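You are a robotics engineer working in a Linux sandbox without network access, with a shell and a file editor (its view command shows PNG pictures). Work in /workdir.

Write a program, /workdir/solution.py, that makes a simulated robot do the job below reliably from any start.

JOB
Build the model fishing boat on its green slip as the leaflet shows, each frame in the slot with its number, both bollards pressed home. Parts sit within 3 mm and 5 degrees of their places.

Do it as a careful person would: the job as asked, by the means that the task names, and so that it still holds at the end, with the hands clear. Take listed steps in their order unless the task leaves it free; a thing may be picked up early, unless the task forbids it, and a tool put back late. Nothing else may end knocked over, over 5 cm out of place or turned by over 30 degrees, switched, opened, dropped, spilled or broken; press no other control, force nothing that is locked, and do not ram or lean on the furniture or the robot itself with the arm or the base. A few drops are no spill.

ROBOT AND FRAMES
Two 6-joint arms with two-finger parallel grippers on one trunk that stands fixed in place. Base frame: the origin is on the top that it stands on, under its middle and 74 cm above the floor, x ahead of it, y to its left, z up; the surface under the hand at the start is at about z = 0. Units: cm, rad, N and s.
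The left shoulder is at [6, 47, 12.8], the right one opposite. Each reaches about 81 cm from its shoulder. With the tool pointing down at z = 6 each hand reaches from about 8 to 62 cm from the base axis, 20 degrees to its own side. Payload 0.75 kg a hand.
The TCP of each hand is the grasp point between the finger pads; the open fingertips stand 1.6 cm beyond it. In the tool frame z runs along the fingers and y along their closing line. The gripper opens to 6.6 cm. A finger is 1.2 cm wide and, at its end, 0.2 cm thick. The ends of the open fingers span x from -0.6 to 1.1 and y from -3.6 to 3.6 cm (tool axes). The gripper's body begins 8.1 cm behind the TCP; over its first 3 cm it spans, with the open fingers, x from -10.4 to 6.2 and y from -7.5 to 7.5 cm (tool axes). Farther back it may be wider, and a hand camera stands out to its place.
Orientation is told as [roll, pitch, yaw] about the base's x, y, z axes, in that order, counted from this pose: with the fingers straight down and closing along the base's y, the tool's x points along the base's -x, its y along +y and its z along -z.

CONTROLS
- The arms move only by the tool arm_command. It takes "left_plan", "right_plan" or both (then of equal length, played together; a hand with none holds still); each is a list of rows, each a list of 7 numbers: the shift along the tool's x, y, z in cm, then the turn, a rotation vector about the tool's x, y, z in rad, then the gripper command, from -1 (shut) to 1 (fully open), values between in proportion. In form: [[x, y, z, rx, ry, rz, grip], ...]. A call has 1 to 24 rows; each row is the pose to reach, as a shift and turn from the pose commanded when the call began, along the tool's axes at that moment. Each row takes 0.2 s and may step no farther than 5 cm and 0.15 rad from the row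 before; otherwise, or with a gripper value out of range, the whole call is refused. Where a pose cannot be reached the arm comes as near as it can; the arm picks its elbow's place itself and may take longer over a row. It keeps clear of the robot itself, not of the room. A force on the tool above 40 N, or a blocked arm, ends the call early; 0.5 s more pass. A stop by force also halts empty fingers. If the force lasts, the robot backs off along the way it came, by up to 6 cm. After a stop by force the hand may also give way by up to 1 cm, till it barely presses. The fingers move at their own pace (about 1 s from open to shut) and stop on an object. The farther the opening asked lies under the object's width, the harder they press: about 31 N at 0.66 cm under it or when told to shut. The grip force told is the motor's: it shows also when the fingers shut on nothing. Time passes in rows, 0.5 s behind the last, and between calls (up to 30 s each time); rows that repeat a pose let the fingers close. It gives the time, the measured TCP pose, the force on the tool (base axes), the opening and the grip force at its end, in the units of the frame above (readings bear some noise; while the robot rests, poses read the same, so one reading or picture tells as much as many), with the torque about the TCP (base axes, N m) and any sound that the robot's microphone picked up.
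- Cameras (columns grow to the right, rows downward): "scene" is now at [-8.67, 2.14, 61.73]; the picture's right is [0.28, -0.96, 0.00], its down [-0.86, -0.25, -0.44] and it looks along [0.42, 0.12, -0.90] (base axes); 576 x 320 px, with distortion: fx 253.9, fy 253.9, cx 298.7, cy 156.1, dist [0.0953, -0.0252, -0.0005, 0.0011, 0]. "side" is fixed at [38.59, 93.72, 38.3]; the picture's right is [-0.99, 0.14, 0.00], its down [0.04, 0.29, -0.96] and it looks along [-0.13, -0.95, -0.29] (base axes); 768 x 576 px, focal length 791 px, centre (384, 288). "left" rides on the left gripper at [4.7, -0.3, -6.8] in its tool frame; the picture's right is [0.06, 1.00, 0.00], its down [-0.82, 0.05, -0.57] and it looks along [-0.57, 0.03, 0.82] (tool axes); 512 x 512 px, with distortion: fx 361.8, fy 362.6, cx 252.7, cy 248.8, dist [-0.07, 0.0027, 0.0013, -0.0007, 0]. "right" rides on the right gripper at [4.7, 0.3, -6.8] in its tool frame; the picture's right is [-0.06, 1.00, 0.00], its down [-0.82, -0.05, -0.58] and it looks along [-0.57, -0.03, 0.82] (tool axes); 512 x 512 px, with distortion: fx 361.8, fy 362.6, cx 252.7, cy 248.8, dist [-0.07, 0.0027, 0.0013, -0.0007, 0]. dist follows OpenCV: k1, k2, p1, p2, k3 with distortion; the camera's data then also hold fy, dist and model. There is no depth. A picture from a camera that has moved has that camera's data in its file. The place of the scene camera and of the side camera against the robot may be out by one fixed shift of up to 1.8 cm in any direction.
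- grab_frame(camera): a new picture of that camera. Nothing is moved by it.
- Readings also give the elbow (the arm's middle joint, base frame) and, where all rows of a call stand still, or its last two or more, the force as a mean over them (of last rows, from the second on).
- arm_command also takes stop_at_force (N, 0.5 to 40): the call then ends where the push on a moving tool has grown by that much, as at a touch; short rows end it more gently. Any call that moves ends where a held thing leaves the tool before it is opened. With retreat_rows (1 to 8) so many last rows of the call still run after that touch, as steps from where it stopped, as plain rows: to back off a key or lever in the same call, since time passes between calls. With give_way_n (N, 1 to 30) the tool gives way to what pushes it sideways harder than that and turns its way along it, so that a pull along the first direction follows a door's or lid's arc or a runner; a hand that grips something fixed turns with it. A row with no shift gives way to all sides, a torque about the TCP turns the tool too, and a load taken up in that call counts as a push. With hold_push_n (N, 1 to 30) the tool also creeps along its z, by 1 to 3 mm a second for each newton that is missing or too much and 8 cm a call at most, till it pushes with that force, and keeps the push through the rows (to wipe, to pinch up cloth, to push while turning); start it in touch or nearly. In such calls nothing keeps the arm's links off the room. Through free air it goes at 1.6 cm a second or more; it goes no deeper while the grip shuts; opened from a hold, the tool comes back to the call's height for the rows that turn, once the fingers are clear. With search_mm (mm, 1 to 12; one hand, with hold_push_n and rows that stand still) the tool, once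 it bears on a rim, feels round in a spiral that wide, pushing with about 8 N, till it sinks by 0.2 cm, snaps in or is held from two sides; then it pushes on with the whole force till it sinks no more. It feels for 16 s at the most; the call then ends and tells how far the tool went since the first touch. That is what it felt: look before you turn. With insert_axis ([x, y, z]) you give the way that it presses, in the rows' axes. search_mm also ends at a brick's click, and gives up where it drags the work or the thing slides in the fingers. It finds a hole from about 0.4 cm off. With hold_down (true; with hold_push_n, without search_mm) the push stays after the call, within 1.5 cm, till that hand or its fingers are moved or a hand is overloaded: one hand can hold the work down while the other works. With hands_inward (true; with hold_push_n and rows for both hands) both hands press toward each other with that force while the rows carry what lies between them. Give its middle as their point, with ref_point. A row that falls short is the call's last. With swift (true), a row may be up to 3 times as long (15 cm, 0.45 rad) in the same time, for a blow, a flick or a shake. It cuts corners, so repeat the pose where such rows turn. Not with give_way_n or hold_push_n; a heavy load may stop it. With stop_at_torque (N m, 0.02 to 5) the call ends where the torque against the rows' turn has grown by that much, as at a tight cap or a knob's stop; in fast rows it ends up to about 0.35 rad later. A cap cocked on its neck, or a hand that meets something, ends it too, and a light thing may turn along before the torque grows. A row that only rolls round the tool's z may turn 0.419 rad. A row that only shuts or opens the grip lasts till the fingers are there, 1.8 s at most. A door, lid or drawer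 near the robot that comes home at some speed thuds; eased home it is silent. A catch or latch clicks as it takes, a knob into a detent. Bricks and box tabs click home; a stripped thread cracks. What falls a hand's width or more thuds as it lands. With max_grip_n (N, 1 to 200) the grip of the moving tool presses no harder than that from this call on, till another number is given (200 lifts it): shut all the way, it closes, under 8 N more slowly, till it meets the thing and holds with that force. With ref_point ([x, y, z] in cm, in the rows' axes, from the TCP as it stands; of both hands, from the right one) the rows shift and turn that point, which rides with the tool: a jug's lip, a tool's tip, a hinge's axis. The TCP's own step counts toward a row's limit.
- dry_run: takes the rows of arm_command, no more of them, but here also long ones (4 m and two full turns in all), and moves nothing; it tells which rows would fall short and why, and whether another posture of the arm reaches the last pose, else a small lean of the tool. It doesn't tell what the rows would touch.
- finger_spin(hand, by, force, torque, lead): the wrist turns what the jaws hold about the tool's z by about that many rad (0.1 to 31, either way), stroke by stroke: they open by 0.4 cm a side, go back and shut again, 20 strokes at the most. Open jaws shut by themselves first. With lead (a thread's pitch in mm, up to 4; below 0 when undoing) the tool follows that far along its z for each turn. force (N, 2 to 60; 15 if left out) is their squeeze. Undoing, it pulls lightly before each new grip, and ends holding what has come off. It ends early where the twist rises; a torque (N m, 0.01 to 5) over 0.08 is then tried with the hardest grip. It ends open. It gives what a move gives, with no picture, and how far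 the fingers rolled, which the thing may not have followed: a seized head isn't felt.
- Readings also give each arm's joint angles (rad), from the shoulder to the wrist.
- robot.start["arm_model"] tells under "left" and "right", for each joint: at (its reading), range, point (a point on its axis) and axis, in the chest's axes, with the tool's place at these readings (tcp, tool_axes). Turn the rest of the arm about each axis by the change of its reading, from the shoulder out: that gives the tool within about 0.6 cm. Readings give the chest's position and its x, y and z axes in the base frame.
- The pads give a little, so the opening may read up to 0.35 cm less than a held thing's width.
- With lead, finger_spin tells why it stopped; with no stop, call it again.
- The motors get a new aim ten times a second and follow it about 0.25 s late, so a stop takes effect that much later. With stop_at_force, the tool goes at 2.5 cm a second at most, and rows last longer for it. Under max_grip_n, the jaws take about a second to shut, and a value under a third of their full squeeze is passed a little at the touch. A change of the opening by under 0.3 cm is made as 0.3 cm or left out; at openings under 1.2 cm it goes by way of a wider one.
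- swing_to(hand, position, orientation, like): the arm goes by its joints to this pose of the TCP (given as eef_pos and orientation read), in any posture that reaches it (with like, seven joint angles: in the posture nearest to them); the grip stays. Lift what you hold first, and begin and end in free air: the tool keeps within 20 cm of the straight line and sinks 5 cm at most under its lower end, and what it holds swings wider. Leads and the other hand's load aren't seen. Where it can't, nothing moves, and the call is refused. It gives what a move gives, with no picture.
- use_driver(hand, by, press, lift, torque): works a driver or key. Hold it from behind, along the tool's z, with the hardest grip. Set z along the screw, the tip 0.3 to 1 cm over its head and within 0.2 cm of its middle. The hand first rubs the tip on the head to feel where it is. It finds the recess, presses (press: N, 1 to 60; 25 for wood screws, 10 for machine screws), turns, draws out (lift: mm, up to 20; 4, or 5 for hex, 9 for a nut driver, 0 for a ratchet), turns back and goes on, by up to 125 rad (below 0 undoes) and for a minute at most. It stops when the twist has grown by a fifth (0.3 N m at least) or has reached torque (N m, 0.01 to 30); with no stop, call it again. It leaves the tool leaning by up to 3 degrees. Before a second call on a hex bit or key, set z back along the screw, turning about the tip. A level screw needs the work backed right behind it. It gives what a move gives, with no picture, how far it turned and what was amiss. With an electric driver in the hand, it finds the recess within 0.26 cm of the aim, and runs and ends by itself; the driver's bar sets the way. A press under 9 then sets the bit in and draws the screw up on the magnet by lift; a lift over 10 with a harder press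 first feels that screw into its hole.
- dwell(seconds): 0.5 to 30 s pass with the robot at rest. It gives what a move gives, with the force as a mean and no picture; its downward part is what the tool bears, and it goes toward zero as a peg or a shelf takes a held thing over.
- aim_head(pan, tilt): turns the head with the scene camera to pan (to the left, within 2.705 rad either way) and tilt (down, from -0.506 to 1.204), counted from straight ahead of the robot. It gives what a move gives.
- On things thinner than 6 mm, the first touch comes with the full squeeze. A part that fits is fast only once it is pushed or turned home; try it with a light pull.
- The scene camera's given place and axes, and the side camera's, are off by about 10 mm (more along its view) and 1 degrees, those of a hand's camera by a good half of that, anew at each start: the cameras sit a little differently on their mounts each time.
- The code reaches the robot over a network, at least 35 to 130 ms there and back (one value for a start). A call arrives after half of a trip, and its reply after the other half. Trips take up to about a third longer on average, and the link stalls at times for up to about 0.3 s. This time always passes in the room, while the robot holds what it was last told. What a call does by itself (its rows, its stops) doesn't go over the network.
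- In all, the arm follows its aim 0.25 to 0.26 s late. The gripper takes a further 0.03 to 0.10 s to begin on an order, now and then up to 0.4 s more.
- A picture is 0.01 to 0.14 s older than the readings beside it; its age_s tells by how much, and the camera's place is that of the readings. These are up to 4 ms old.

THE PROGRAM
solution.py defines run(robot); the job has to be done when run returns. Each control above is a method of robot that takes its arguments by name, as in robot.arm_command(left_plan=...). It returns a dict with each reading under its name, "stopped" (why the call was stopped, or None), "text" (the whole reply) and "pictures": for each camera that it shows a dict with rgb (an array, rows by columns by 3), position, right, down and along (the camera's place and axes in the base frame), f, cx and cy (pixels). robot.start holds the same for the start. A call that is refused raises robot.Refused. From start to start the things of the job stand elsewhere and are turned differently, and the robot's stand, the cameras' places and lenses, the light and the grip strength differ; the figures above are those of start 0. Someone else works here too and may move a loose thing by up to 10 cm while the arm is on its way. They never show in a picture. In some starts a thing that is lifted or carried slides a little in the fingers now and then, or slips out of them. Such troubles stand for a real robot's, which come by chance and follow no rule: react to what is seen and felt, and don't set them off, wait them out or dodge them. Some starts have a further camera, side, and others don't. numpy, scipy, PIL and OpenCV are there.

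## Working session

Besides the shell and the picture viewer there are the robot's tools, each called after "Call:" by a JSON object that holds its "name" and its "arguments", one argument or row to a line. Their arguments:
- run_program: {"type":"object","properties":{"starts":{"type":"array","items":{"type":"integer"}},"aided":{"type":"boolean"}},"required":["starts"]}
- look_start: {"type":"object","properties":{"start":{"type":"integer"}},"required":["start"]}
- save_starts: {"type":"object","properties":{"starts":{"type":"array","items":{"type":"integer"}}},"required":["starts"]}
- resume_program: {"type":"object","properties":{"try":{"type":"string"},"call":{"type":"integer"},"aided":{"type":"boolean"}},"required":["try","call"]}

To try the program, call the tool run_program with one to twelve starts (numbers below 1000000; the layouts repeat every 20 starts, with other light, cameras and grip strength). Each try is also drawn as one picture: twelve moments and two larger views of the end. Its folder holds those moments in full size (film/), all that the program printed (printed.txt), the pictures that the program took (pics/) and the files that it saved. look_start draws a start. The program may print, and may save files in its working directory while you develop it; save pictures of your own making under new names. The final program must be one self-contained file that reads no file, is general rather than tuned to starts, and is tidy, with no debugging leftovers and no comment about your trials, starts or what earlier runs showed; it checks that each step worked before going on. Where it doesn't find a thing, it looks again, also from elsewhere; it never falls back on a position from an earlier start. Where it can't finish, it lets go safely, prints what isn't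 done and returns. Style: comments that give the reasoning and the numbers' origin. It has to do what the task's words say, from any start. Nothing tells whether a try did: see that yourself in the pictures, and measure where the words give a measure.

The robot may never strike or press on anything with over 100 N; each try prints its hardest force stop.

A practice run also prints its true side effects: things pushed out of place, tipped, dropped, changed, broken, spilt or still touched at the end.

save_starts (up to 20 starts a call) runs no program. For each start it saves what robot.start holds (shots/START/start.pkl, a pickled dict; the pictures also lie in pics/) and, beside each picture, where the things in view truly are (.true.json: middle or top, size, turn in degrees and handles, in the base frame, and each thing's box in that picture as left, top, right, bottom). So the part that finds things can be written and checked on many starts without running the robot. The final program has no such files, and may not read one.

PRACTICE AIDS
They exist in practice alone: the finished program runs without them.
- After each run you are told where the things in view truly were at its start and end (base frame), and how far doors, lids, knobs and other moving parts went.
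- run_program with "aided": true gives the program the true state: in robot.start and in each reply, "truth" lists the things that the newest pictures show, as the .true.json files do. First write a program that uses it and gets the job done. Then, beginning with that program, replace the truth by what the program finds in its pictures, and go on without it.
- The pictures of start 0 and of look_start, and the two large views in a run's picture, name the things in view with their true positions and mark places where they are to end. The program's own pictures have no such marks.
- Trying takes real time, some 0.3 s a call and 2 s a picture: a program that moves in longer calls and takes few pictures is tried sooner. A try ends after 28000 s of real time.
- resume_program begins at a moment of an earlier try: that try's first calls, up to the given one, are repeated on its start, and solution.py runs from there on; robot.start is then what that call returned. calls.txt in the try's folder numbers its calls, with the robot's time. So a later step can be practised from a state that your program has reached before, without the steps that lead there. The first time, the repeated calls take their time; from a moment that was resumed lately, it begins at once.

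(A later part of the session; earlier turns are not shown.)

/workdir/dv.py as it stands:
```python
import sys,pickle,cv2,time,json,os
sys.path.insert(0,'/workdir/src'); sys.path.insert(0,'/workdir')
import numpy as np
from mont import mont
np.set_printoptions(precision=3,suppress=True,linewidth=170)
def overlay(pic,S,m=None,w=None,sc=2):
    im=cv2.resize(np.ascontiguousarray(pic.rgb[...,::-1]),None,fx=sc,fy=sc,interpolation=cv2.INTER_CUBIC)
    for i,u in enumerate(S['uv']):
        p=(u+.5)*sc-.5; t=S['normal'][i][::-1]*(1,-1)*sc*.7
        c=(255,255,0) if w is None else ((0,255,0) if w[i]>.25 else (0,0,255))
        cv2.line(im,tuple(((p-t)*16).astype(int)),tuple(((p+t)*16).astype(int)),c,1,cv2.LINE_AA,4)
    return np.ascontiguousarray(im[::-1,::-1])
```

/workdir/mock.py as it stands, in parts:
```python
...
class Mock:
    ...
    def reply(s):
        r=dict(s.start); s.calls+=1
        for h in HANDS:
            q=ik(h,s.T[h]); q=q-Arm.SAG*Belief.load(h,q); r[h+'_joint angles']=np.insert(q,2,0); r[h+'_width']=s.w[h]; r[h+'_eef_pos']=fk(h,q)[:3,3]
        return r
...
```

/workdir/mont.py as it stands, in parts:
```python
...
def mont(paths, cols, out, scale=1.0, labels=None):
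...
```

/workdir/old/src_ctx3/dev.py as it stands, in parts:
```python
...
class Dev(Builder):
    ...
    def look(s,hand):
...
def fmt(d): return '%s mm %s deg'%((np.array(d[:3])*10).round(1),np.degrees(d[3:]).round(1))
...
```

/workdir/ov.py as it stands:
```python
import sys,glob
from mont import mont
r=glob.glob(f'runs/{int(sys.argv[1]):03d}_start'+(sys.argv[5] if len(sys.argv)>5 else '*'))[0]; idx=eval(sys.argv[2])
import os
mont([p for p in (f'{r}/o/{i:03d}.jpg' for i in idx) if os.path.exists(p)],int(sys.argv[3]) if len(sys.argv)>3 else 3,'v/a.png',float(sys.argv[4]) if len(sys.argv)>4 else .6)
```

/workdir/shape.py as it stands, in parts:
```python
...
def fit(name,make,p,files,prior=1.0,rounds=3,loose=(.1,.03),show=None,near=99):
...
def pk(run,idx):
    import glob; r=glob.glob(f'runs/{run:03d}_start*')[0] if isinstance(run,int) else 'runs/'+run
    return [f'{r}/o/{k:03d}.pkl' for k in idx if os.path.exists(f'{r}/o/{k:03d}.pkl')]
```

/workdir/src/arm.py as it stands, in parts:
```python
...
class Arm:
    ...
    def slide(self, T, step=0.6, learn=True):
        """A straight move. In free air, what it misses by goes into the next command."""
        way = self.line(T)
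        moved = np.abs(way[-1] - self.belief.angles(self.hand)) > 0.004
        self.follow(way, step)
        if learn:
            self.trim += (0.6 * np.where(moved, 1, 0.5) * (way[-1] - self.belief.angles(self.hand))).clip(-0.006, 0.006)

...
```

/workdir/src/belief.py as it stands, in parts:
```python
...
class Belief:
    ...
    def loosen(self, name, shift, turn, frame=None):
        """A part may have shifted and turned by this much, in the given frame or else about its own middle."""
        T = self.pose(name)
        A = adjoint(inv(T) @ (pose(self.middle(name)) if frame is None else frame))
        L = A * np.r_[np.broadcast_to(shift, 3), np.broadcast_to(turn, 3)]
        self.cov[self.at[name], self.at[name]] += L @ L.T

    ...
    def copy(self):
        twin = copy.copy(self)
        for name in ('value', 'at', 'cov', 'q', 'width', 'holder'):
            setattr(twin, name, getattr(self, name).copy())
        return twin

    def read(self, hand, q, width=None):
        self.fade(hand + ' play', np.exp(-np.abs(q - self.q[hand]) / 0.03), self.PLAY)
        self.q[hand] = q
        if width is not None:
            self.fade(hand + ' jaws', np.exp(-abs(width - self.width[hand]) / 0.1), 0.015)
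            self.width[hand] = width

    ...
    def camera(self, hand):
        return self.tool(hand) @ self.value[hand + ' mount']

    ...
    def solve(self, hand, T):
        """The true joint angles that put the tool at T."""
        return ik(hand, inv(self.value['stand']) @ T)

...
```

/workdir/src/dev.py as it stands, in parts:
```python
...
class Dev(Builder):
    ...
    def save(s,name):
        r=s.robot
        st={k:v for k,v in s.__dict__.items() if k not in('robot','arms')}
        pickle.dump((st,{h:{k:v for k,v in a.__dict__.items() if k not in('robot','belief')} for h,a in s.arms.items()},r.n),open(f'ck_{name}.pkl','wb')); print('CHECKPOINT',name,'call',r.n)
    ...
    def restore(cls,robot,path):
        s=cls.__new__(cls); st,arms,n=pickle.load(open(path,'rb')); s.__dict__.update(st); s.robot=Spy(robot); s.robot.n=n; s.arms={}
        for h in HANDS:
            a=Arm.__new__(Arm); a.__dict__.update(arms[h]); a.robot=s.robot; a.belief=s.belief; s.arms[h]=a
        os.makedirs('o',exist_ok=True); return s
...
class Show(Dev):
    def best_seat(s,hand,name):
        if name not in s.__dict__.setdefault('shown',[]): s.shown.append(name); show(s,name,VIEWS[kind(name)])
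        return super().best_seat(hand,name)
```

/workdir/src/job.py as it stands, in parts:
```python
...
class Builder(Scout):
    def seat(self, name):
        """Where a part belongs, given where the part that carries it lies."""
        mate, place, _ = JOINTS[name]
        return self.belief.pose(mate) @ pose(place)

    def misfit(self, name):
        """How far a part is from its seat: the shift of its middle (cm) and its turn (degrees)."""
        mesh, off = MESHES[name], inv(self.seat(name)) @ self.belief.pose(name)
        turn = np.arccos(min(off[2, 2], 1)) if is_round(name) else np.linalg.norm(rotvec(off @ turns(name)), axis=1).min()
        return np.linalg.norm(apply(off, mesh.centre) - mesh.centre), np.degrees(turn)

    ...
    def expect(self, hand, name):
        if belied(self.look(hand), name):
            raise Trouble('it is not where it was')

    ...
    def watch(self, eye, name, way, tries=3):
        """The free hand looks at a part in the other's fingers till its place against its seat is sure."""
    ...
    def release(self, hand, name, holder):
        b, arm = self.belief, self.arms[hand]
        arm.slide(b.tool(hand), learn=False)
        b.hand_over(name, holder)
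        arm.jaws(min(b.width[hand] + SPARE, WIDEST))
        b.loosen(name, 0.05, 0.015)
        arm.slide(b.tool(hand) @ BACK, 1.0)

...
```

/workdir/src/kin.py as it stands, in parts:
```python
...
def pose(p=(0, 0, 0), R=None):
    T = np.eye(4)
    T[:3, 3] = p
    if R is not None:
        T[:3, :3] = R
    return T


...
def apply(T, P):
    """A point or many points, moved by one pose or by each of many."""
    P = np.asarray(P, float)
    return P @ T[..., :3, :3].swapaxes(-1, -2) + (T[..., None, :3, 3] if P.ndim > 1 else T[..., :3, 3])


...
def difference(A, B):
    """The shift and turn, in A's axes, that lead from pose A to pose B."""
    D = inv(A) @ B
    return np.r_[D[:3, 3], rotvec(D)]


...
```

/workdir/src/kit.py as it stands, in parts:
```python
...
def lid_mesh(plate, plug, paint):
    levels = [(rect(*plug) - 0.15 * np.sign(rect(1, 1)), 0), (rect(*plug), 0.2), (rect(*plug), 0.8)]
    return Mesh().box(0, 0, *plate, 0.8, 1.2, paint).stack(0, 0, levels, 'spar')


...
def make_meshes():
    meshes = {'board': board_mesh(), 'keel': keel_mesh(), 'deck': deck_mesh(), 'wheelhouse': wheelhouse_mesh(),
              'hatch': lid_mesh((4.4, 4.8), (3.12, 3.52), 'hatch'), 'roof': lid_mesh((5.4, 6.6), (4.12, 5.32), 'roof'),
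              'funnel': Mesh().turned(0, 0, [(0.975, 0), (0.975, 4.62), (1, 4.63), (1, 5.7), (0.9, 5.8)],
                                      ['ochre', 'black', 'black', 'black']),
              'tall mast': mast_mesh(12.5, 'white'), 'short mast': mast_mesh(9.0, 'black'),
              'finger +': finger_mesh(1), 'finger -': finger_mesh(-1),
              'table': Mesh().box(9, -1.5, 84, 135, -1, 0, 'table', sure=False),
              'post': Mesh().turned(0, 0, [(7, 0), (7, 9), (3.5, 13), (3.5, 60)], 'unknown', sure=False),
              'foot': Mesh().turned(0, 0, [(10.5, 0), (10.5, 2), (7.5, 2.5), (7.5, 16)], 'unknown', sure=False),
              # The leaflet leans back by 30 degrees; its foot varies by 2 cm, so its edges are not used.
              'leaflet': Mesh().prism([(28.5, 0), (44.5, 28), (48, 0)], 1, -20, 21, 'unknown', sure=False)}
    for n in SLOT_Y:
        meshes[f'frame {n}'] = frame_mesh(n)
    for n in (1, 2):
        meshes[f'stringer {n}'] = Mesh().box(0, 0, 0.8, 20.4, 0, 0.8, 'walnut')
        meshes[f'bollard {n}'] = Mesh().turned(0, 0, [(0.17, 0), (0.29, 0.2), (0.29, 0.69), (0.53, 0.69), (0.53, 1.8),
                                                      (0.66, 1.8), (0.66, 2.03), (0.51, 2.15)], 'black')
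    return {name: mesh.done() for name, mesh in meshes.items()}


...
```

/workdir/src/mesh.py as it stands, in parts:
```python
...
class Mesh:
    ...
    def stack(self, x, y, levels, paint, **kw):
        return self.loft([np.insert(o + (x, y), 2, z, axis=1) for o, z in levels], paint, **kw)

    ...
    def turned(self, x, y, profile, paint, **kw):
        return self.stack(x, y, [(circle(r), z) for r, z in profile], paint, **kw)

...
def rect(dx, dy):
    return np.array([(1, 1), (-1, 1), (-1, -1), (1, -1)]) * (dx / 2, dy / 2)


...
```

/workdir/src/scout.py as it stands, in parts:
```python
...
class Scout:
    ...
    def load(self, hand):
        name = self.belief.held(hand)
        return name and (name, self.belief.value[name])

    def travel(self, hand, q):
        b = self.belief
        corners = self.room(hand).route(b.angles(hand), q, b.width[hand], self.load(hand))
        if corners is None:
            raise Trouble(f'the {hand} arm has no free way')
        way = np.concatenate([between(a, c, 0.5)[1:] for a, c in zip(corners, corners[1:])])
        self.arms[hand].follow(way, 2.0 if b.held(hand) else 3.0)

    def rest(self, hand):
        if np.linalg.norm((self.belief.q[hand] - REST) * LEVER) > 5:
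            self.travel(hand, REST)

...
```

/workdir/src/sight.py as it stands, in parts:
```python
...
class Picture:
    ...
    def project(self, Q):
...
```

```bash
cd /workdir && grep -v '^      ' runs/019_start5/printed.txt | cut -c1-200 | head -220
```

```text
{'keel': 'board', 'deck': 'board', 'tall mast': 'board', 'short mast': 'board', 'frame 1': 'board', 'frame 6': 'board', 'frame 4': 'board', 'frame 2': 'board', 'frame 5': 'board', 'frame 3': 'board', 
  [0 r seek] jump 1.0 
  [1 r seek] jump 1.9 
  [2 r seek] jump 0.8 
found hatch 0.82 [ 11.5 -27.8   1.7] [0.13 0.1  0.99]
  [3 r seek] jump 0.5 
  [4 r seek] jump 1.0 
found roof 0.83 [ 25.4 -39.5   1.5] [-0.01 -0.01  1.  ]
  [5 r seek] jump 1.2 keel:0.50/16
  [6 r seek] jump 0.5 
found funnel 0.48 [  5.4 -37.5   3.9] [ 0. -0.  1.]
  [7 r seek] jump 1.0 
  [8 r seek] jump 0.5 
found bollard 2 0.44 [ -3.9 -27.9   1.5] [ 0.99 -0.02  0.15]
  [9 r seek] jump 0.9 frame 3:0.50/36
  [10 r seek] jump 0.7 frame 1:0.49/45 frame 2:0.55/22
found bollard 1 0.58 [ -7.5 -12.6   0.6] [ 0.99 -0.    0.16]
  [11 r seek] jump 1.0 
  [12 r seek] jump 0.7 
  [13 r seek] jump 0.4 
found wheelhouse 0.64 [ 22.  -22.7   3. ] [-0.  0.  1.]
CHECKPOINT found call 526
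plan wheelhouse right 0.72 put 0.37 [0.  0.  2.6] [ 0.   -0.26 -0.97] [ 0.    0.97 -0.26]
  [14 r wheelhouse] jump 0.9 
  [15 r wheelhouse] jump 0.3 
at grasp [-2.1  0.7 -0.5] mm [-0.2 -0.1 -0.2] deg
width 4.7 24.2
  [16 r wheelhouse] jump 0.1 wheelhouse:0.76/625
in hand [-1.1  0.   0.6] mm [-0.2  0.1  0. ] deg
  [17 l show wheelhouse] jump 0.8 wheelhouse:0.95/369 right finger -:0.49/35
SHOWN wheelhouse 17
  [18 l show wheelhouse] jump 0.9 wheelhouse:0.99/253 right finger +:0.28/61 right finger -:0.51/78
SHOWN wheelhouse 18
  [19 r wheelhouse] jump 0.7 wheelhouse:0.84/616
  [20 l wheelhouse] jump 0.4 wheelhouse:0.93/320 right finger +:0.04/73
  sway 0.33
  [21 l wheelhouse] jump 0.3 wheelhouse:0.93/307 right finger +:0.05/74
  [22 l wheelhouse] jump 0.3 wheelhouse:0.89/290 right finger +:0.36/73
  [23 l wheelhouse] jump 0.2 wheelhouse:0.91/267 right finger +:0.38/72
  [24 l wheelhouse] jump 0.1 
  [25 r wheelhouse] jump 1.0 
seated wheelhouse [ 0.2  0.2 -0. ] mm [0.  0.1 0.2] deg [0.013 0.014 0.015 0.003 0.004 0.002]
CHECKPOINT wheelhouse call 563
plan hatch right 0.76 put 0.36 [0.  0.  0.6] [ 0.  0. -1.] [ 0. -1.  0.]
  [26 r hatch] jump 1.4 
  [27 r hatch] jump 0.4 frame 2:0.44/18
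at grasp [ 1.3 -0.8 -0.9] mm [ 0.2 -0.   0.3] deg
width 4.29 23.8
  [28 r hatch] jump 0.7 frame 1:0.39/38 hatch:0.69/206
in hand [ 1.  -0.1  0.3] mm [-0.9  0.7 -0.1] deg
  [29 l show hatch] jump 0.8 hatch:0.68/355 right finger +:0.21/39 right finger -:0.33/21
SHOWN hatch 29
  [30 l show hatch] jump 0.5 hatch:0.75/148
SHOWN hatch 30
  [31 r hatch] jump 0.3 hatch:0.69/208
  [32 l hatch] jump 0.8 keel:0.52/31 hatch:0.93/73
  sway 1.27
  [33 l hatch] jump 0.9 hatch:0.79/82 right finger -:0.49/69
  sway 1.00
  [34 l hatch] jump 0.8 keel:0.32/25 frame 1:0.53/38 hatch:0.89/79
  sway 0.61
  [35 l hatch] jump 0.1 keel:0.39/23 hatch:0.84/81
  [36 l hatch] jump 0.1 hatch:0.86/70
  [37 l hatch] jump 0.1 hatch:0.90/70
  [38 l hatch] jump 0.1 
  [39 r hatch] jump 1.1 
seated hatch [-0.   0.6 -0.5] mm [-0.6 -0.2 -0.3] deg [0.014 0.016 0.028 0.008 0.013 0.004]
CHECKPOINT hatch call 614
plan funnel right 0.71 put 0.34 [-0.1  0.1  3.2] [-0.18  0.18 -0.97] [ 0.68 -0.68 -0.26]
  [40 r funnel] jump 1.6 
  [41 r funnel] jump 0.7 
at grasp [-0.  -0.2 -0.3] mm [ 0.  -0.1  0.3] deg
width 1.81 24.6
  [42 r funnel] jump 0.9 funnel:0.72/142
in hand [0.  0.  1.3] mm [ 0.2 -0.1  1.3] deg
  [43 l show funnel] jump 0.5 funnel:0.67/83
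SHOWN funnel 43
  [44 r funnel] jump 0.6 funnel:0.60/141
  [45 l funnel] jump 0.2 funnel:0.89/79 right finger +:0.51/57
  sway 0.57
  [46 l funnel] jump 0.5 funnel:0.86/88
  sway 0.41
  [47 l funnel] jump 0.4 funnel:0.78/85
  [48 l funnel] jump 0.3 funnel:0.82/74 right finger +:0.48/82
  [49 l funnel] jump 0.4 funnel:0.91/64 right finger +:0.43/88
  [50 l funnel] jump 0.2 
  [51 r funnel] jump 0.5 
seated funnel [0.1 0.2 0.1] mm [0.  0.  0.2] deg [0.012 0.013 0.016 0.004 0.004 0.024]
CHECKPOINT funnel call 650
plan roof right 0.87 put 0.39 [ 0.  -0.1  0.6] [ 0.   -0.26 -0.97] [ 0.    0.97 -0.26]
  [52 r roof] jump 1.4 
  [53 r roof] jump 0.5 
at grasp [-0.2  0.5 -0.7] mm [-0.3 -0.1  0.2] deg
width 5.29 24.2
  [54 r roof] jump 0.8 roof:0.99/269
in hand [0.6 0.1 1.1] mm [ 0.1 -0.1  0. ] deg
  [55 l show roof] jump 0.7 roof:0.87/452 right finger -:0.08/48
SHOWN roof 55
  [56 l show roof] jump 0.9 roof:0.57/184
SHOWN roof 56
  [57 r roof] jump 0.9 roof:0.74/268
  [58 l roof] jump 0.8 roof:0.67/120 right finger +:0.55/31
  sway 0.38
  [59 l roof] jump 0.2 roof:0.76/113
  [60 l roof] jump 0.1 roof:0.95/86
  [61 l roof] jump 0.2 roof:0.74/84
  [62 l roof] jump 0.1 right finger -:0.49/59
  [63 r roof] jump 0.8 
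seated roof [ 0.2 -0.4 -0.3] mm [-0.   0.  -0.2] deg [0.014 0.018 0.025 0.004 0.007 0.003]
CHECKPOINT roof call 689
plan bollard 1 right 2.17 put 1.09 [-0.2  0.   1.2] [-0.87  0.   -0.5 ] [-0.5   0.    0.87]
  [64 r bollard 1] jump 1.6 keel:0.47/107 frame 1:0.46/37 stringer 1:0.00/17
  [65 r bollard 1] jump 1.1 keel:0.48/102 frame 1:0.53/34
at grasp [ 0.6 -1.4 -0.5] mm [0.2 0.1 0. ] deg
width 1.26 24.2
  [66 r bollard 1] jump 0.6 frame 1:0.46/37 bollard 1:0.62/40
in hand [ 0.6 -0.1  1.8] mm [1.  0.3 1.8] deg
CHECKPOINT b1 call 700
  [67 l show bollard 1] jump 1.2 frame 1:0.05/20 bollard 1:0.47/36
SHOWN bollard 1 67
  [68 l show bollard 1] jump 0.5 bollard 1:0.44/75 right finger +:0.21/28 right finger -:0.48/23
SHOWN bollard 1 68
```

View /workdir/runs/019_start5/film.png

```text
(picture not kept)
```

```bash
cd /workdir && python ov.py 19 "[64,65,66,67,68,43,29,30,56]" 3 0.55; cat zoom.py shape.py; ls runs/019_start5/o | tail -3
```

```text
"""zoom.py RUN 'list of (k, part, point, halfwidth_px)' : refits picture k and shows a crop round a point of a part"""
import os; os.environ['OMP_NUM_THREADS']='1'; os.environ['OPENBLAS_NUM_THREADS']='1'
from dv import *
from dev import *
import glob
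r=glob.glob(f'runs/{int(sys.argv[1]):03d}_start'+(sys.argv[3] if len(sys.argv)>3 else '*'))[0]; ims=[]
for k,name,P,hw in eval(sys.argv[2]):
    data,hand,b=pickle.load(open(f'{r}/o/{k:03d}.pkl','rb')); pic=Picture(data); sup=b.see(pic,hand); sc=max(1,round(300/hw))
    u=pic.project(apply(inv(b.camera(hand))@(b.pose(name) if name in b.holder else np.eye(4)),P)); S,m,w=b.seen
    im=overlay(pic,S,m,w,sc)[::-1,::-1]; c=((u+.5)*sc).astype(int)
    im=cv2.copyMakeBorder(np.ascontiguousarray(im),300,300,300,300,0); c=c.clip(0,512*sc)
    ims.append(np.ascontiguousarray(im[c[1]:c[1]+600,c[0]:c[0]+600][::-1,::-1])); print(k,name,sup.get(name),'mm/px %.2f'%(np.linalg.norm(apply(inv(b.camera(hand))@(b.pose(name) if name in b.holder else np.eye(4)),P))/36.2),'zoom',sc)
mont(ims,min(3,len(ims)),'v/a.png')
"""fits a mesh's parameters to saved pictures; each picture gets its own pose"""
import os; os.environ['OMP_NUM_THREADS']='1'
from dv import *
from dev import *
def fit(name,make,p,files,prior=1.0,rounds=3,loose=(.1,.03),show=None,near=99):
    p=np.array(p,float); p0=p.copy(); shots=[pickle.load(open(f,'rb')) for f in files]
    for it in range(rounds):
        MESHES[name]=m=make(p).done(); dV=np.array([(make(p+d).done().V-m.V)/1e-4 for d in np.eye(len(p))*1e-4])
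        H=np.diag(1/np.broadcast_to(prior,p.shape)**2.); g=H@(p0-p); res=[]; ims=[]
        for data,hand,b0 in shots:
            b=b0.copy(); pic=Picture(data)
            if name not in b.holder or np.linalg.norm(apply(inv(b.camera(hand))@b.pose(name),m.centre))>near: continue
            b.loosen(name,*loose); b.see(pic,hand); view=b.view(pic,hand)
            if name not in view.names: continue
            S=view.sample(2,owners=[view.names.index(name)])
            if len(S['P'])<30: continue
            where,score=edge_profiles(pic,S,8); r,w=match(where,score,np.zeros(len(score)),3.0 if it==0 else 1.5); w=w/(1+(r/(2 if it==0 else 1))**2)
            if (w>.25).mean()<.4: continue
            D=(dV[:,S['ends'][:,0]]*(1-S['t'][:,None])+dV[:,S['ends'][:,1]]*S['t'][:,None])@b.pose(name)[:3,:3].T
            J=np.hstack([np.einsum('pni,ni->np',D,S['twist'][:,:3]),S['twist']@adjoint(pose(S['P'].mean(0)))])
            A=J.T*w@J/4; v=J.T@(w*r)/4; n=len(p); B=A[n:,n:]+np.diag(np.repeat((1/.03**2,1/.02**2),3))
            H+=A[:n,:n]-A[:n,n:]@np.linalg.solve(B,A[n:,:n]); g+=v[:n]-A[:n,n:]@np.linalg.solve(B,v[n:]); res.append((np.sqrt((w*r*r).sum()/w.sum()),(w>.25).mean()))
        p+=np.linalg.solve(H,g)
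    print(name,p.round(3),'+-',np.sqrt(np.diag(np.linalg.inv(H))).round(3),'rms,share',np.mean(res,0).round(2),len(res)); return p
def pk(run,idx):
    import glob; r=glob.glob(f'runs/{run:03d}_start*')[0] if isinstance(run,int) else 'runs/'+run
    return [f'{r}/o/{k:03d}.pkl' for k in idx if os.path.exists(f'{r}/o/{k:03d}.pkl')]
067.pkl
068.jpg
068.pkl
```

View /workdir/v/a.png

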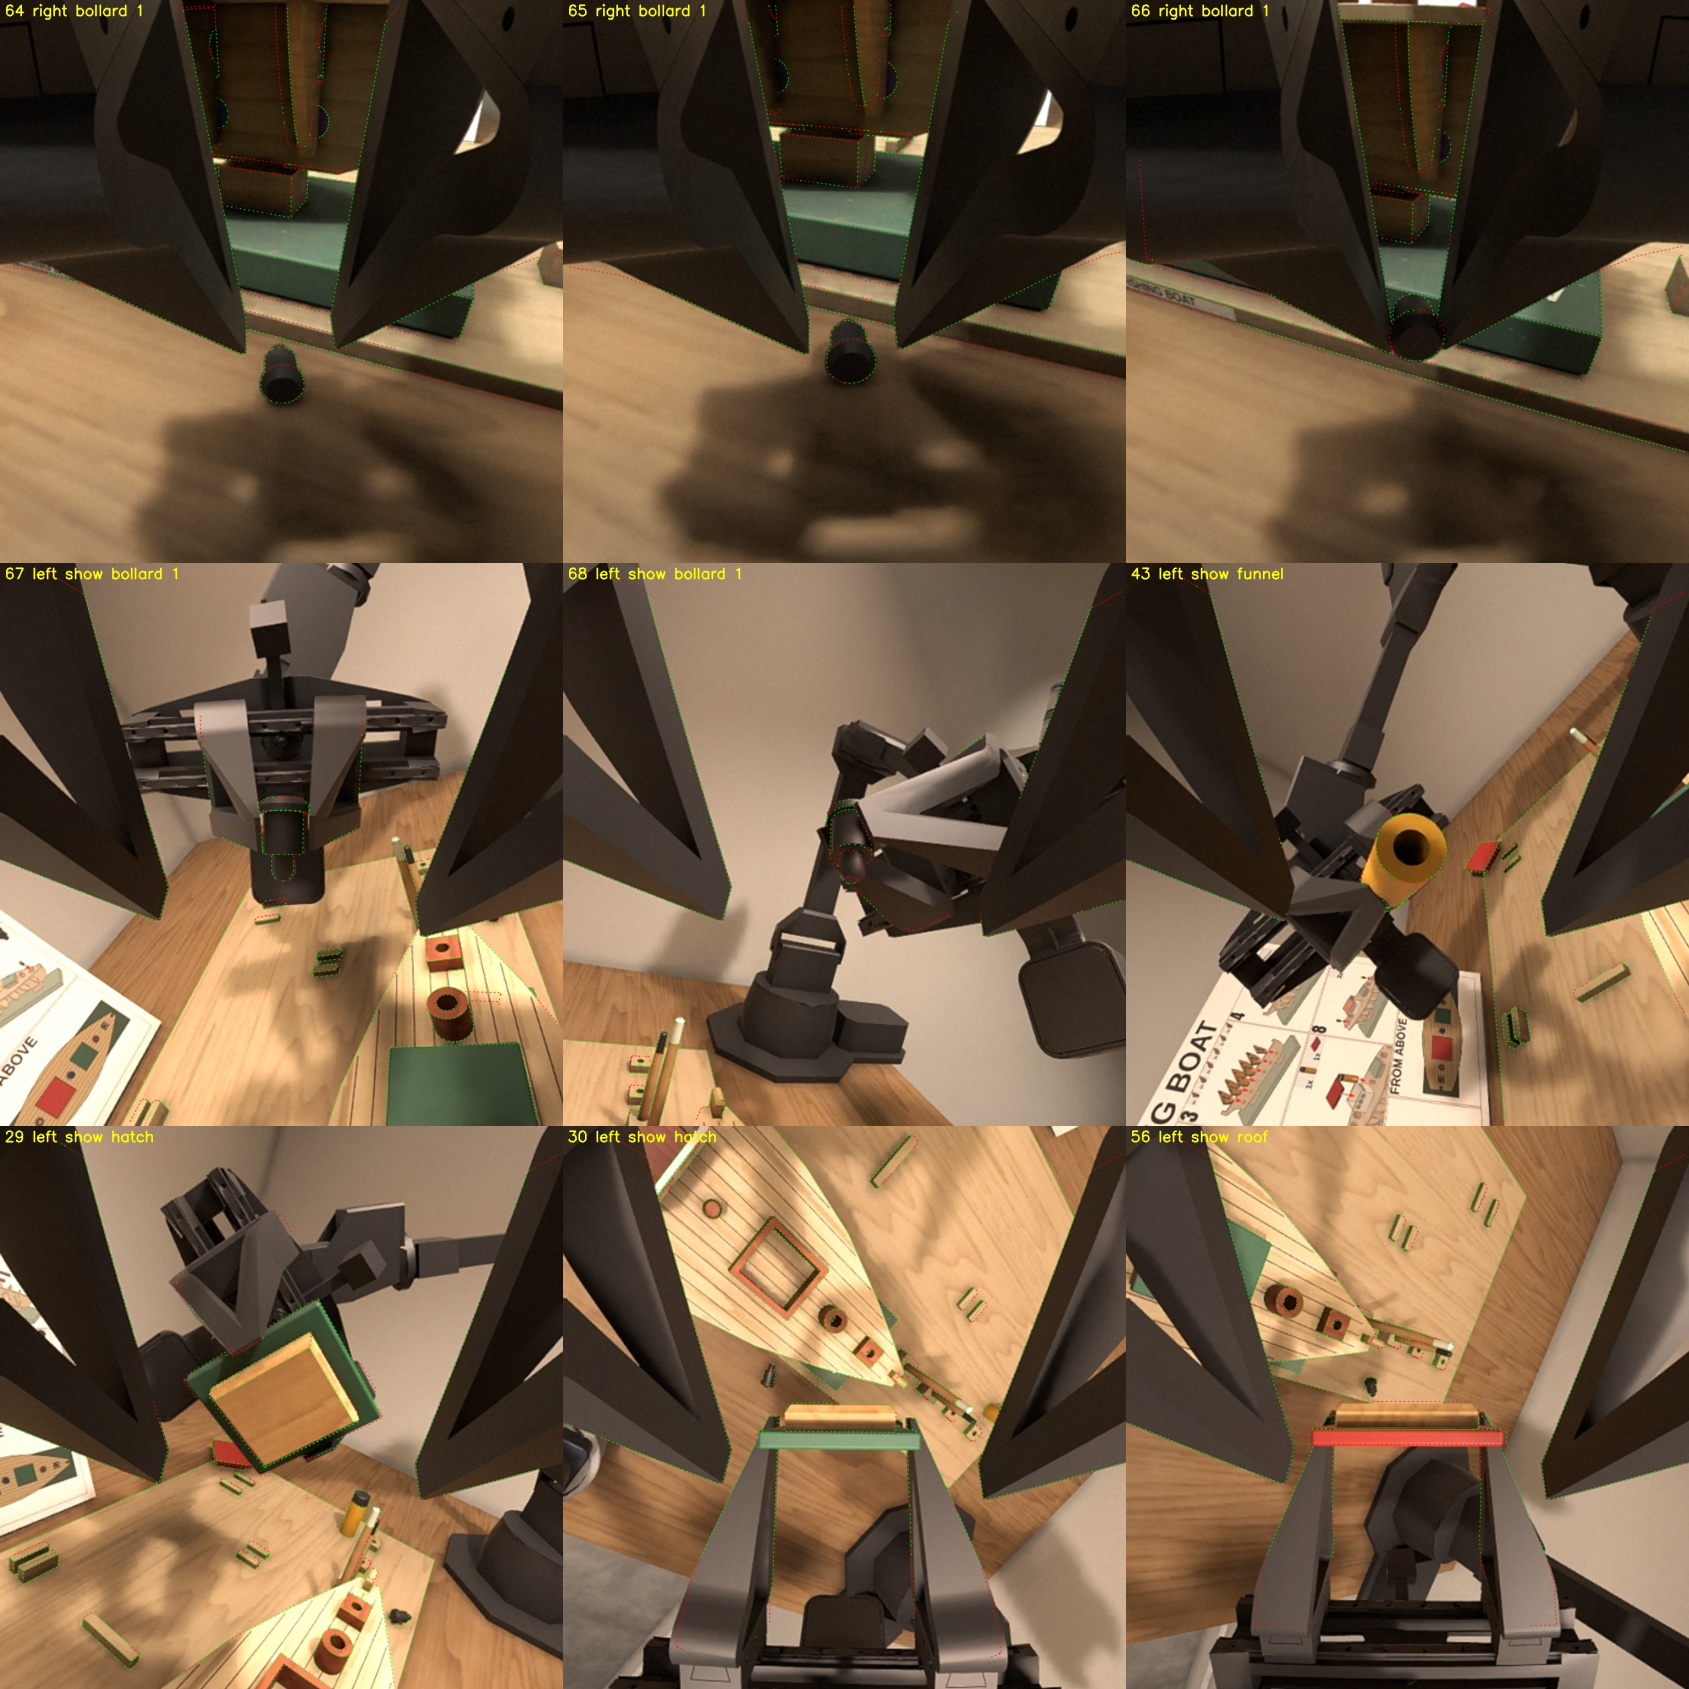

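```bash
cd /workdir && cat > crop.py <<'E'
"""crop.py RUN '[(k,part,point,halfwidth)]' gamma : raw brightened crops, with and without overlay"""
import os; os.environ['OMP_NUM_THREADS']='1'; os.environ['OPENBLAS_NUM_THREADS']='1'
from dv import *
from dev import *
import glob
r=glob.glob(f'runs/{int(sys.argv[1]):03d}_start'+(sys.argv[4] if len(sys.argv)>4 else '*'))[0]; ims=[]; g=float(sys.argv[3]) if len(sys.argv)>3 else .5
for k,name,P,hw in eval(sys.argv[2]):
    data,hand,b=pickle.load(open(f'{r}/o/{k:03d}.pkl','rb')); pic=Picture(data); sup=b.see(pic,hand)
    u=pic.project(apply(inv(b.camera(hand))@(b.pose(name) if name in b.holder else np.eye(4)),P)).astype(int).clip(0,511)
    im=cv2.copyMakeBorder(np.array(data['rgb'])[...,::-1].copy(),hw,hw,hw,hw,0)[u[1]:u[1]+2*hw,u[0]:u[0]+2*hw]
    ims.append(np.ascontiguousarray(cv2.resize(np.uint8(255*(im/255.)**g),(480,480),interpolation=cv2.INTER_CUBIC)[::-1,::-1]))
mont(ims,min(3,len(ims)),'v/a.png')
E
python crop.py 19 "[(k,'bollard 1',(0,0,1),w) for k,w in ((10,30),(11,30),(65,50),(66,60),(67,60),(68,60))]" 0.5
```

```text
(no output)
```

View /workdir/v/a.png

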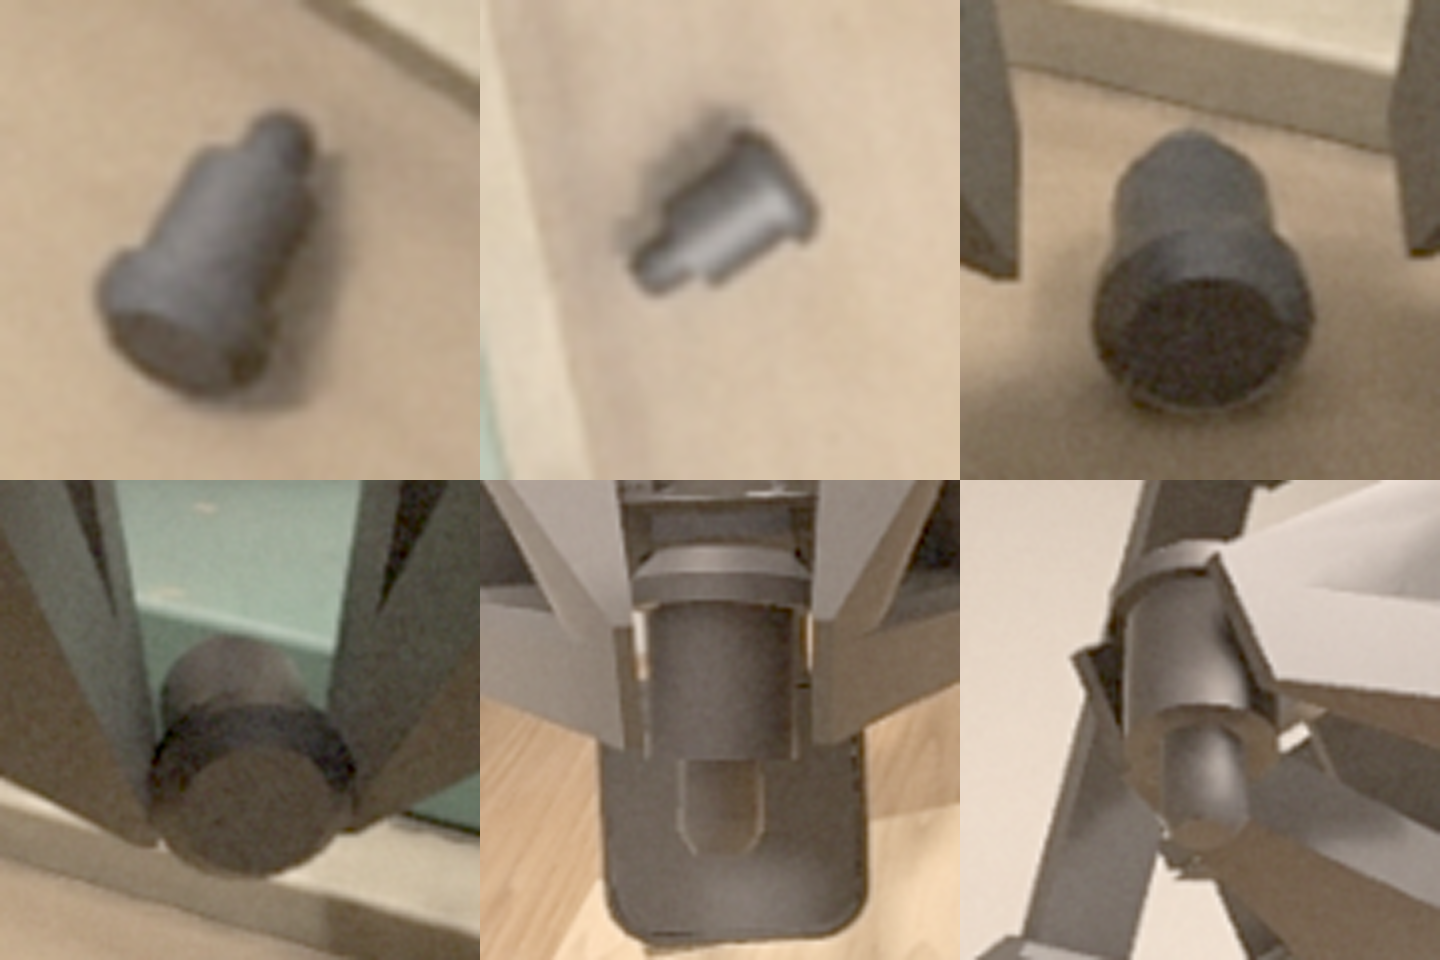

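```bash
cd /workdir && cat > s1.py <<'E'
from shape import *
def boll(p):
    r0,z0,r1,z1,r2,z2,r3,z3,r4,z4=p
    return Mesh().turned(0,0,[(r0,0),(r1,z0),(r1,z1),(r2,z1),(r2,z2),(r3,z2),(r3,z3),(r4,z4)],'black')
fit('bollard 1',boll,[.17,.2,.29,.69,.53,1.8,.66,2.0,.47,2.18],pk(19,[10,11,64,65,66,67,68]),prior=.08,rounds=4)
def lid(p):
    a,b,c,d,e,z0,z1,z2=p
    levels = [(rect(c,d) - e * np.sign(rect(1, 1)), 0), (rect(c,d), z0), (rect(c,d), z1)]
    return Mesh().box(0, 0, a,b, z1, z2, PA).stack(0, 0, levels, 'spar')
PA='hatch'; fit('hatch',lid,[4.4,4.8,3.12,3.52,.15,.2,.8,1.2],pk(19,[1,2,26,27,28,29,30,31,32,33,34,35]),prior=.1)
PA='roof'; fit('roof',lid,[5.4,6.6,4.12,5.32,.15,.2,.8,1.2],pk(19,[3,4,52,53,54,55,56,57,58,59]),prior=.1)
def fun(p):
    r0,z0,r1,z1,r2,z2=p
    return Mesh().turned(0,0,[(r0,0),(r0,z0),(r1,z0+.01),(r1,z1),(r2,z2)],['ochre','black','black','black'])
fit('funnel',fun,[.975,4.62,1,5.7,.9,5.8],pk(19,[5,6,40,41,42,43,44,45,46,47,50,51]),prior=.1)
E
python s1.py
```

```text
bollard 1 [0.198 0.177 0.281 0.685 0.531 1.789 0.672 2.018 0.499 2.188] +- [0.023 0.057 0.015 0.02  0.007 0.017 0.009 0.026 0.038 0.024] rms,share [0.45 0.71] 7
hatch [4.355 4.767 3.172 3.576 0.189 0.181 0.79  1.238] +- [0.008 0.011 0.021 0.019 0.03  0.026 0.01  0.01 ] rms,share [0.41 0.88] 11
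roof [5.392 6.578 4.144 5.402 0.143 0.242 0.776 1.207] +- [0.009 0.012 0.018 0.02  0.008 0.031 0.011 0.011] rms,share [0.36 0.9 ] 9
funnel [0.975 4.618 0.994 5.722 0.904 5.797] +- [0.003 0.018 0.004 0.016 0.055 0.04 ] rms,share [0.38 0.86] 11
```

```bash
cd /workdir && python - <<'E'
import re
p='src/kit.py'; s=open(p).read()
s=s.replace("""[(0.17, 0), (0.29, 0.2), (0.29, 0.69), (0.53, 0.69), (0.53, 1.8),
                                                      (0.66, 1.8), (0.66, 2.03), (0.51, 2.15)]""","""[(0.19, 0), (0.285, 0.18), (0.285, 0.69), (0.53, 0.69), (0.53, 1.8),
                                                      (0.67, 1.8), (0.67, 2.02), (0.5, 2.19)]""")
s=s.replace("lid_mesh((4.4, 4.8), (3.12, 3.52), 'hatch'), 'roof': lid_mesh((5.4, 6.6), (4.12, 5.32), 'roof')","lid_mesh((4.38, 4.78), (3.15, 3.55), 'hatch'), 'roof': lid_mesh((5.4, 6.6), (4.14, 5.35), 'roof')")
open(p,'w').write(s)
E
head -3 runs/019_start5/calls.txt; tail -18 runs/019_start5/calls.txt | cut -c1-150
cat > solution.py <<'E'
import sys; sys.path.insert(0,'/workdir/src')
from dev import *
def run(robot):
  try:
    s=Dev.restore(robot,'/workdir/runs/019_start5/ck_b1.pkl'); b=s.belief; s.k=0; name=s.tag='bollard 1'; hand='right'; eye='left'; arm=s.arms[hand]
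    turn=s.best_seat(hand,name)
    tool=lambda h: s.seat(name)@turn@pose((0,0,h))@inv(b.value[name])
    def off(h): print('   at',h,'off',fmt(difference(s.seat(name),b.pose(name)@inv(turn))),'grip',fmt(difference(G0,inv(b.value[name]))),arm.reply[hand+'_contact_force'])
    G0=inv(b.value[name])
    way=b.solve(hand,np.array([tool(2.3),tool(0),tool(0)@BACK]))
    s.rest(eye); s.travel(hand,way[0]); s.expect(hand,name); s.watch(eye,name,way); s.save('above')
    for h in (1.1,1.1,1.1):
        arm.slide(tool(h),.3); s.look(eye); off(h)
    for h in (.6,.45,.3,.15,0,-.2,-.5,-.8):
        arm.slide(tool(h),.3,False); b.loosen(name,.03,.02,b.tool(hand)@pose(TIP)); s.look(eye); off(h)
        if h==.15: s.save('half')
    s.release(hand,name,'deck'); s.look(eye); s.look(hand); off('end'); print(s.misfit(name))
  finally: print(' '*3200)
E
```

```text
1 1.8 s swing_to
2 3.6 s swing_to
3 4.8 s aim_head
694 1510.1 s arm_command
695 1510.2 s grab_frame
696 1512.7 s arm_command
697 1513.9 s arm_command
698 1514.9 s arm_command
699 1517.1 s arm_command
700 1517.2 s grab_frame
701 1524.4 s arm_command
702 1525.3 s arm_command
703 1531.0 s arm_command
704 1531.1 s grab_frame
705 1537.9 s arm_command
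706 1538.9 s arm_command
707 1544.5 s arm_command
708 1550.1 s arm_command
709 1551.1 s arm_command
710 1556.1 s arm_command
711 1556.2 s grab_frame
```

Call:
{"name": "resume_program", "arguments": {
  "try": "019_start5",
  "call": 700
}}

```text
start 5: the program ran to its end; ended at 1569 s after 32 calls; force stops 0; side effects: none; picture: runs/020_start5/film.png
truly, at the start (base frame, cm): boat keel middle [46.3, -0.1, 5.4], turned -90.0 degrees; red dot frame middle [25.7, 33.5, 3.5], turned 0.0 degrees; orange dot frame middle [41.3, 33.5, 3.5], turned 0.0 degrees; yellow dot frame middle [30.9, 33.5, 3.5], turned 0.0 degrees; green dot frame middle [46.5, 33.5, 3.5], turned 0.0 degrees; blue dot frame middle [36.1, 33.5, 3.5], turned 0.0 degrees; purple dot frame middle [20.5, 33.5, 3.5], turned 0.0 degrees; deck stringer middle [35.5, 20.8, 2.2], turned 0.0 degrees; deck stringer middle [35.5, 24.4, 2.2], turned 0.0 degrees; boat deck middle [36.7, 0.0, 2.7], turned -90.0 degrees; white wheelhouse middle [45.0, -22.7, 3.0], turned -99.0 degrees; wheelhouse roof middle [48.4, -39.5, 1.5], turned 132.0 degrees; hatch cover middle [34.5, -27.7, 1.8], turned 140.0 degrees; boat funnel middle [28.4, -37.5, 3.8], turned -1.0 degrees; tall mast middle [25.0, -22.5, 7.2], turned -90.0 degrees; short mast middle [25.0, -27.5, 5.4], turned -90.0 degrees
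truly, at the end (base frame, cm): boat keel middle [23.0, -0.1, 7.6], turned -90.0 degrees; red dot frame middle [23.0, 11.0, 8.1], turned -90.0 degrees; orange dot frame middle [23.0, 6.6, 8.1], turned -90.0 degrees; yellow dot frame middle [23.0, 2.2, 8.1], turned -90.0 degrees; green dot frame middle [23.0, -2.2, 8.1], turned -90.0 degrees; blue dot frame middle [23.0, -6.6, 8.1], turned -89.0 degrees; purple dot frame middle [23.0, -11.0, 8.1], turned 90.0 degrees; boat deck middle [23.0, -0.1, 11.6], turned -90.0 degrees; white wheelhouse middle [23.0, 5.3, 13.2], turned -90.0 degrees; wheelhouse roof middle [22.9, 5.3, 15.2], turned -90.0 degrees; hatch cover middle [23.0, -4.7, 12.3], turned 90.0 degrees; boat funnel middle [23.0, 0.1, 14.0], turned -61.0 degrees; tall mast middle [25.0, -22.5, 7.2], turned -90.0 degrees; short mast middle [25.0, -27.5, 5.4], turned -90.0 degrees; black bollard middle [50.3, -11.6, 0.6], turned 115.0 degrees; black bollard middle [19.1, -27.9, 1.5], turned -72.0 degrees
```

```bash
cd /workdir && cut -c1-220 runs/020_start5/printed.txt | head -70; python crop.py 20 "[(k,'deck',(0,-13,1.5),70) for k in range(1,13)]" 0.6; python -c "
from PIL import Image
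im=Image.open('v/a.png'); im.resize((im.width*2//3,im.height*2//3)).save('v/a.png')"
```

```text
  [0 r bollard 1] jump 0.5 bollard 1:0.63/46
  [1 l bollard 1] jump 0.6 frame 1:0.11/27 bollard 1:0.82/28
  sway 0.47
CHECKPOINT above call 705
  [2 l bollard 1] jump 0.2 frame 1:0.45/22 bollard 1:0.64/25
   at 1.1 off [ 1.5 -0.7 11.1] mm [ 0.1 -0.4 -0.3] deg grip [ 0.3 -0.  -0.6] mm [-0.  -0.5  0. ] deg [1.3, -2.2, 1.1]
  [3 l bollard 1] jump 0.1 bollard 1:0.62/24
   at 1.1 off [ 0.8 -1.  10. ] mm [-0.2 -0.1 -0.2] deg grip [ 0.3 -0.  -0.5] mm [-0.  -0.5  0. ] deg [0.4, 0.8, -3.5]
  [4 l bollard 1] jump 0.1 bollard 1:0.60/25
   at 1.1 off [ 0.5 -0.8 10.2] mm [-0.3 -0.   0. ] deg grip [ 0.3 -0.  -0.5] mm [-0.1 -0.6  0.1] deg [1.1, -1.2, -4.2]
  [5 l bollard 1] jump 0.2 bollard 1:0.69/26
   at 0.6 off [1.5 1.  7.5] mm [ 2.2 -6.8  0.4] deg grip [ 2.4 -0.7 -0.3] mm [-1.5 -7.2 -1.3] deg [1.8, 1.0, 2.7]
  [6 l bollard 1] jump 0.1 bollard 1:0.64/28
   at 0.45 off [-0.6  1.2  6.7] mm [ 0.4 -0.2  0.5] deg grip [ 1.5 -0.3 -0.9] mm [-1.7 -7.3 -1.3] deg [-1.1, -2.1, -3.7]
  [7 l bollard 1] jump 0.5 bollard 1:0.68/25
   at 0.3 off [-0.5  1.5  7.1] mm [ 0.6 -0.8  0.5] deg grip [ 1.7 -0.4 -0.8] mm [-2.  -7.5 -1.1] deg [0.2, -3.6, 5.5]
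  [8 l bollard 1] jump 0.1 bollard 1:0.68/25
   at 0.15 off [-0.7  1.5  6.9] mm [ 0.6 -1.   0.8] deg grip [ 1.9 -0.6 -0.8] mm [-2.2 -7.6 -1. ] deg [-1.8, -5.0, 6.2]
CHECKPOINT half call 719
  [9 l bollard 1] jump 0.2 bollard 1:0.59/27
   at 0 off [-0.4  1.5  7. ] mm [ 0.5 -1.4  0.5] deg grip [ 2.3 -0.7 -0.8] mm [-2.3 -8.  -0.8] deg [-1.1, -6.3, 6.3]
  [10 l bollard 1] jump 0.2 bollard 1:0.52/21
   at -0.2 off [2.3 2.1 4. ] mm [-0.   0.9  0.2] deg grip [ 3.7 -0.1  0.7] mm [-1.8 -8.6 -0.6] deg [-0.3, -2.6, 6.1]
  [11 l bollard 1] jump 0.2 bollard 1:0.67/21
   at -0.5 off [4.1 2.5 2.9] mm [ 1.4 -1.4 -0.1] deg grip [4.1 0.1 0.5] mm [-1.9 -9.4 -1.4] deg [1.4, 0.7, 8.5]
  [12 l bollard 1] jump 0.1 frame 1:0.38/16 frame 3:0.20/30 bollard 1:0.59/22
   at -0.8 off [3.8 2.2 1.4] mm [0.7 7.  0.2] deg grip [3.  0.1 0.8] mm [-1.8 -2.1 -1.5] deg [2.3, -2.9, 8.4]
  [13 l bollard 1] jump 0.2 bollard 1:0.17/30
  [14 r bollard 1] jump 0.6 bollard 1:0.00/24
   at end off [4.7 1.8 1.8] mm [0.5 6.8 0.2] deg grip [ -22.5 -127.    22. ] mm [158.7  -1.9  80. ] deg [1.3, -0.5, -5.9]
(np.float64(0.6460436571163533), np.float64(6.808582026014271))
                                                                                                                                                                                                                            
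```

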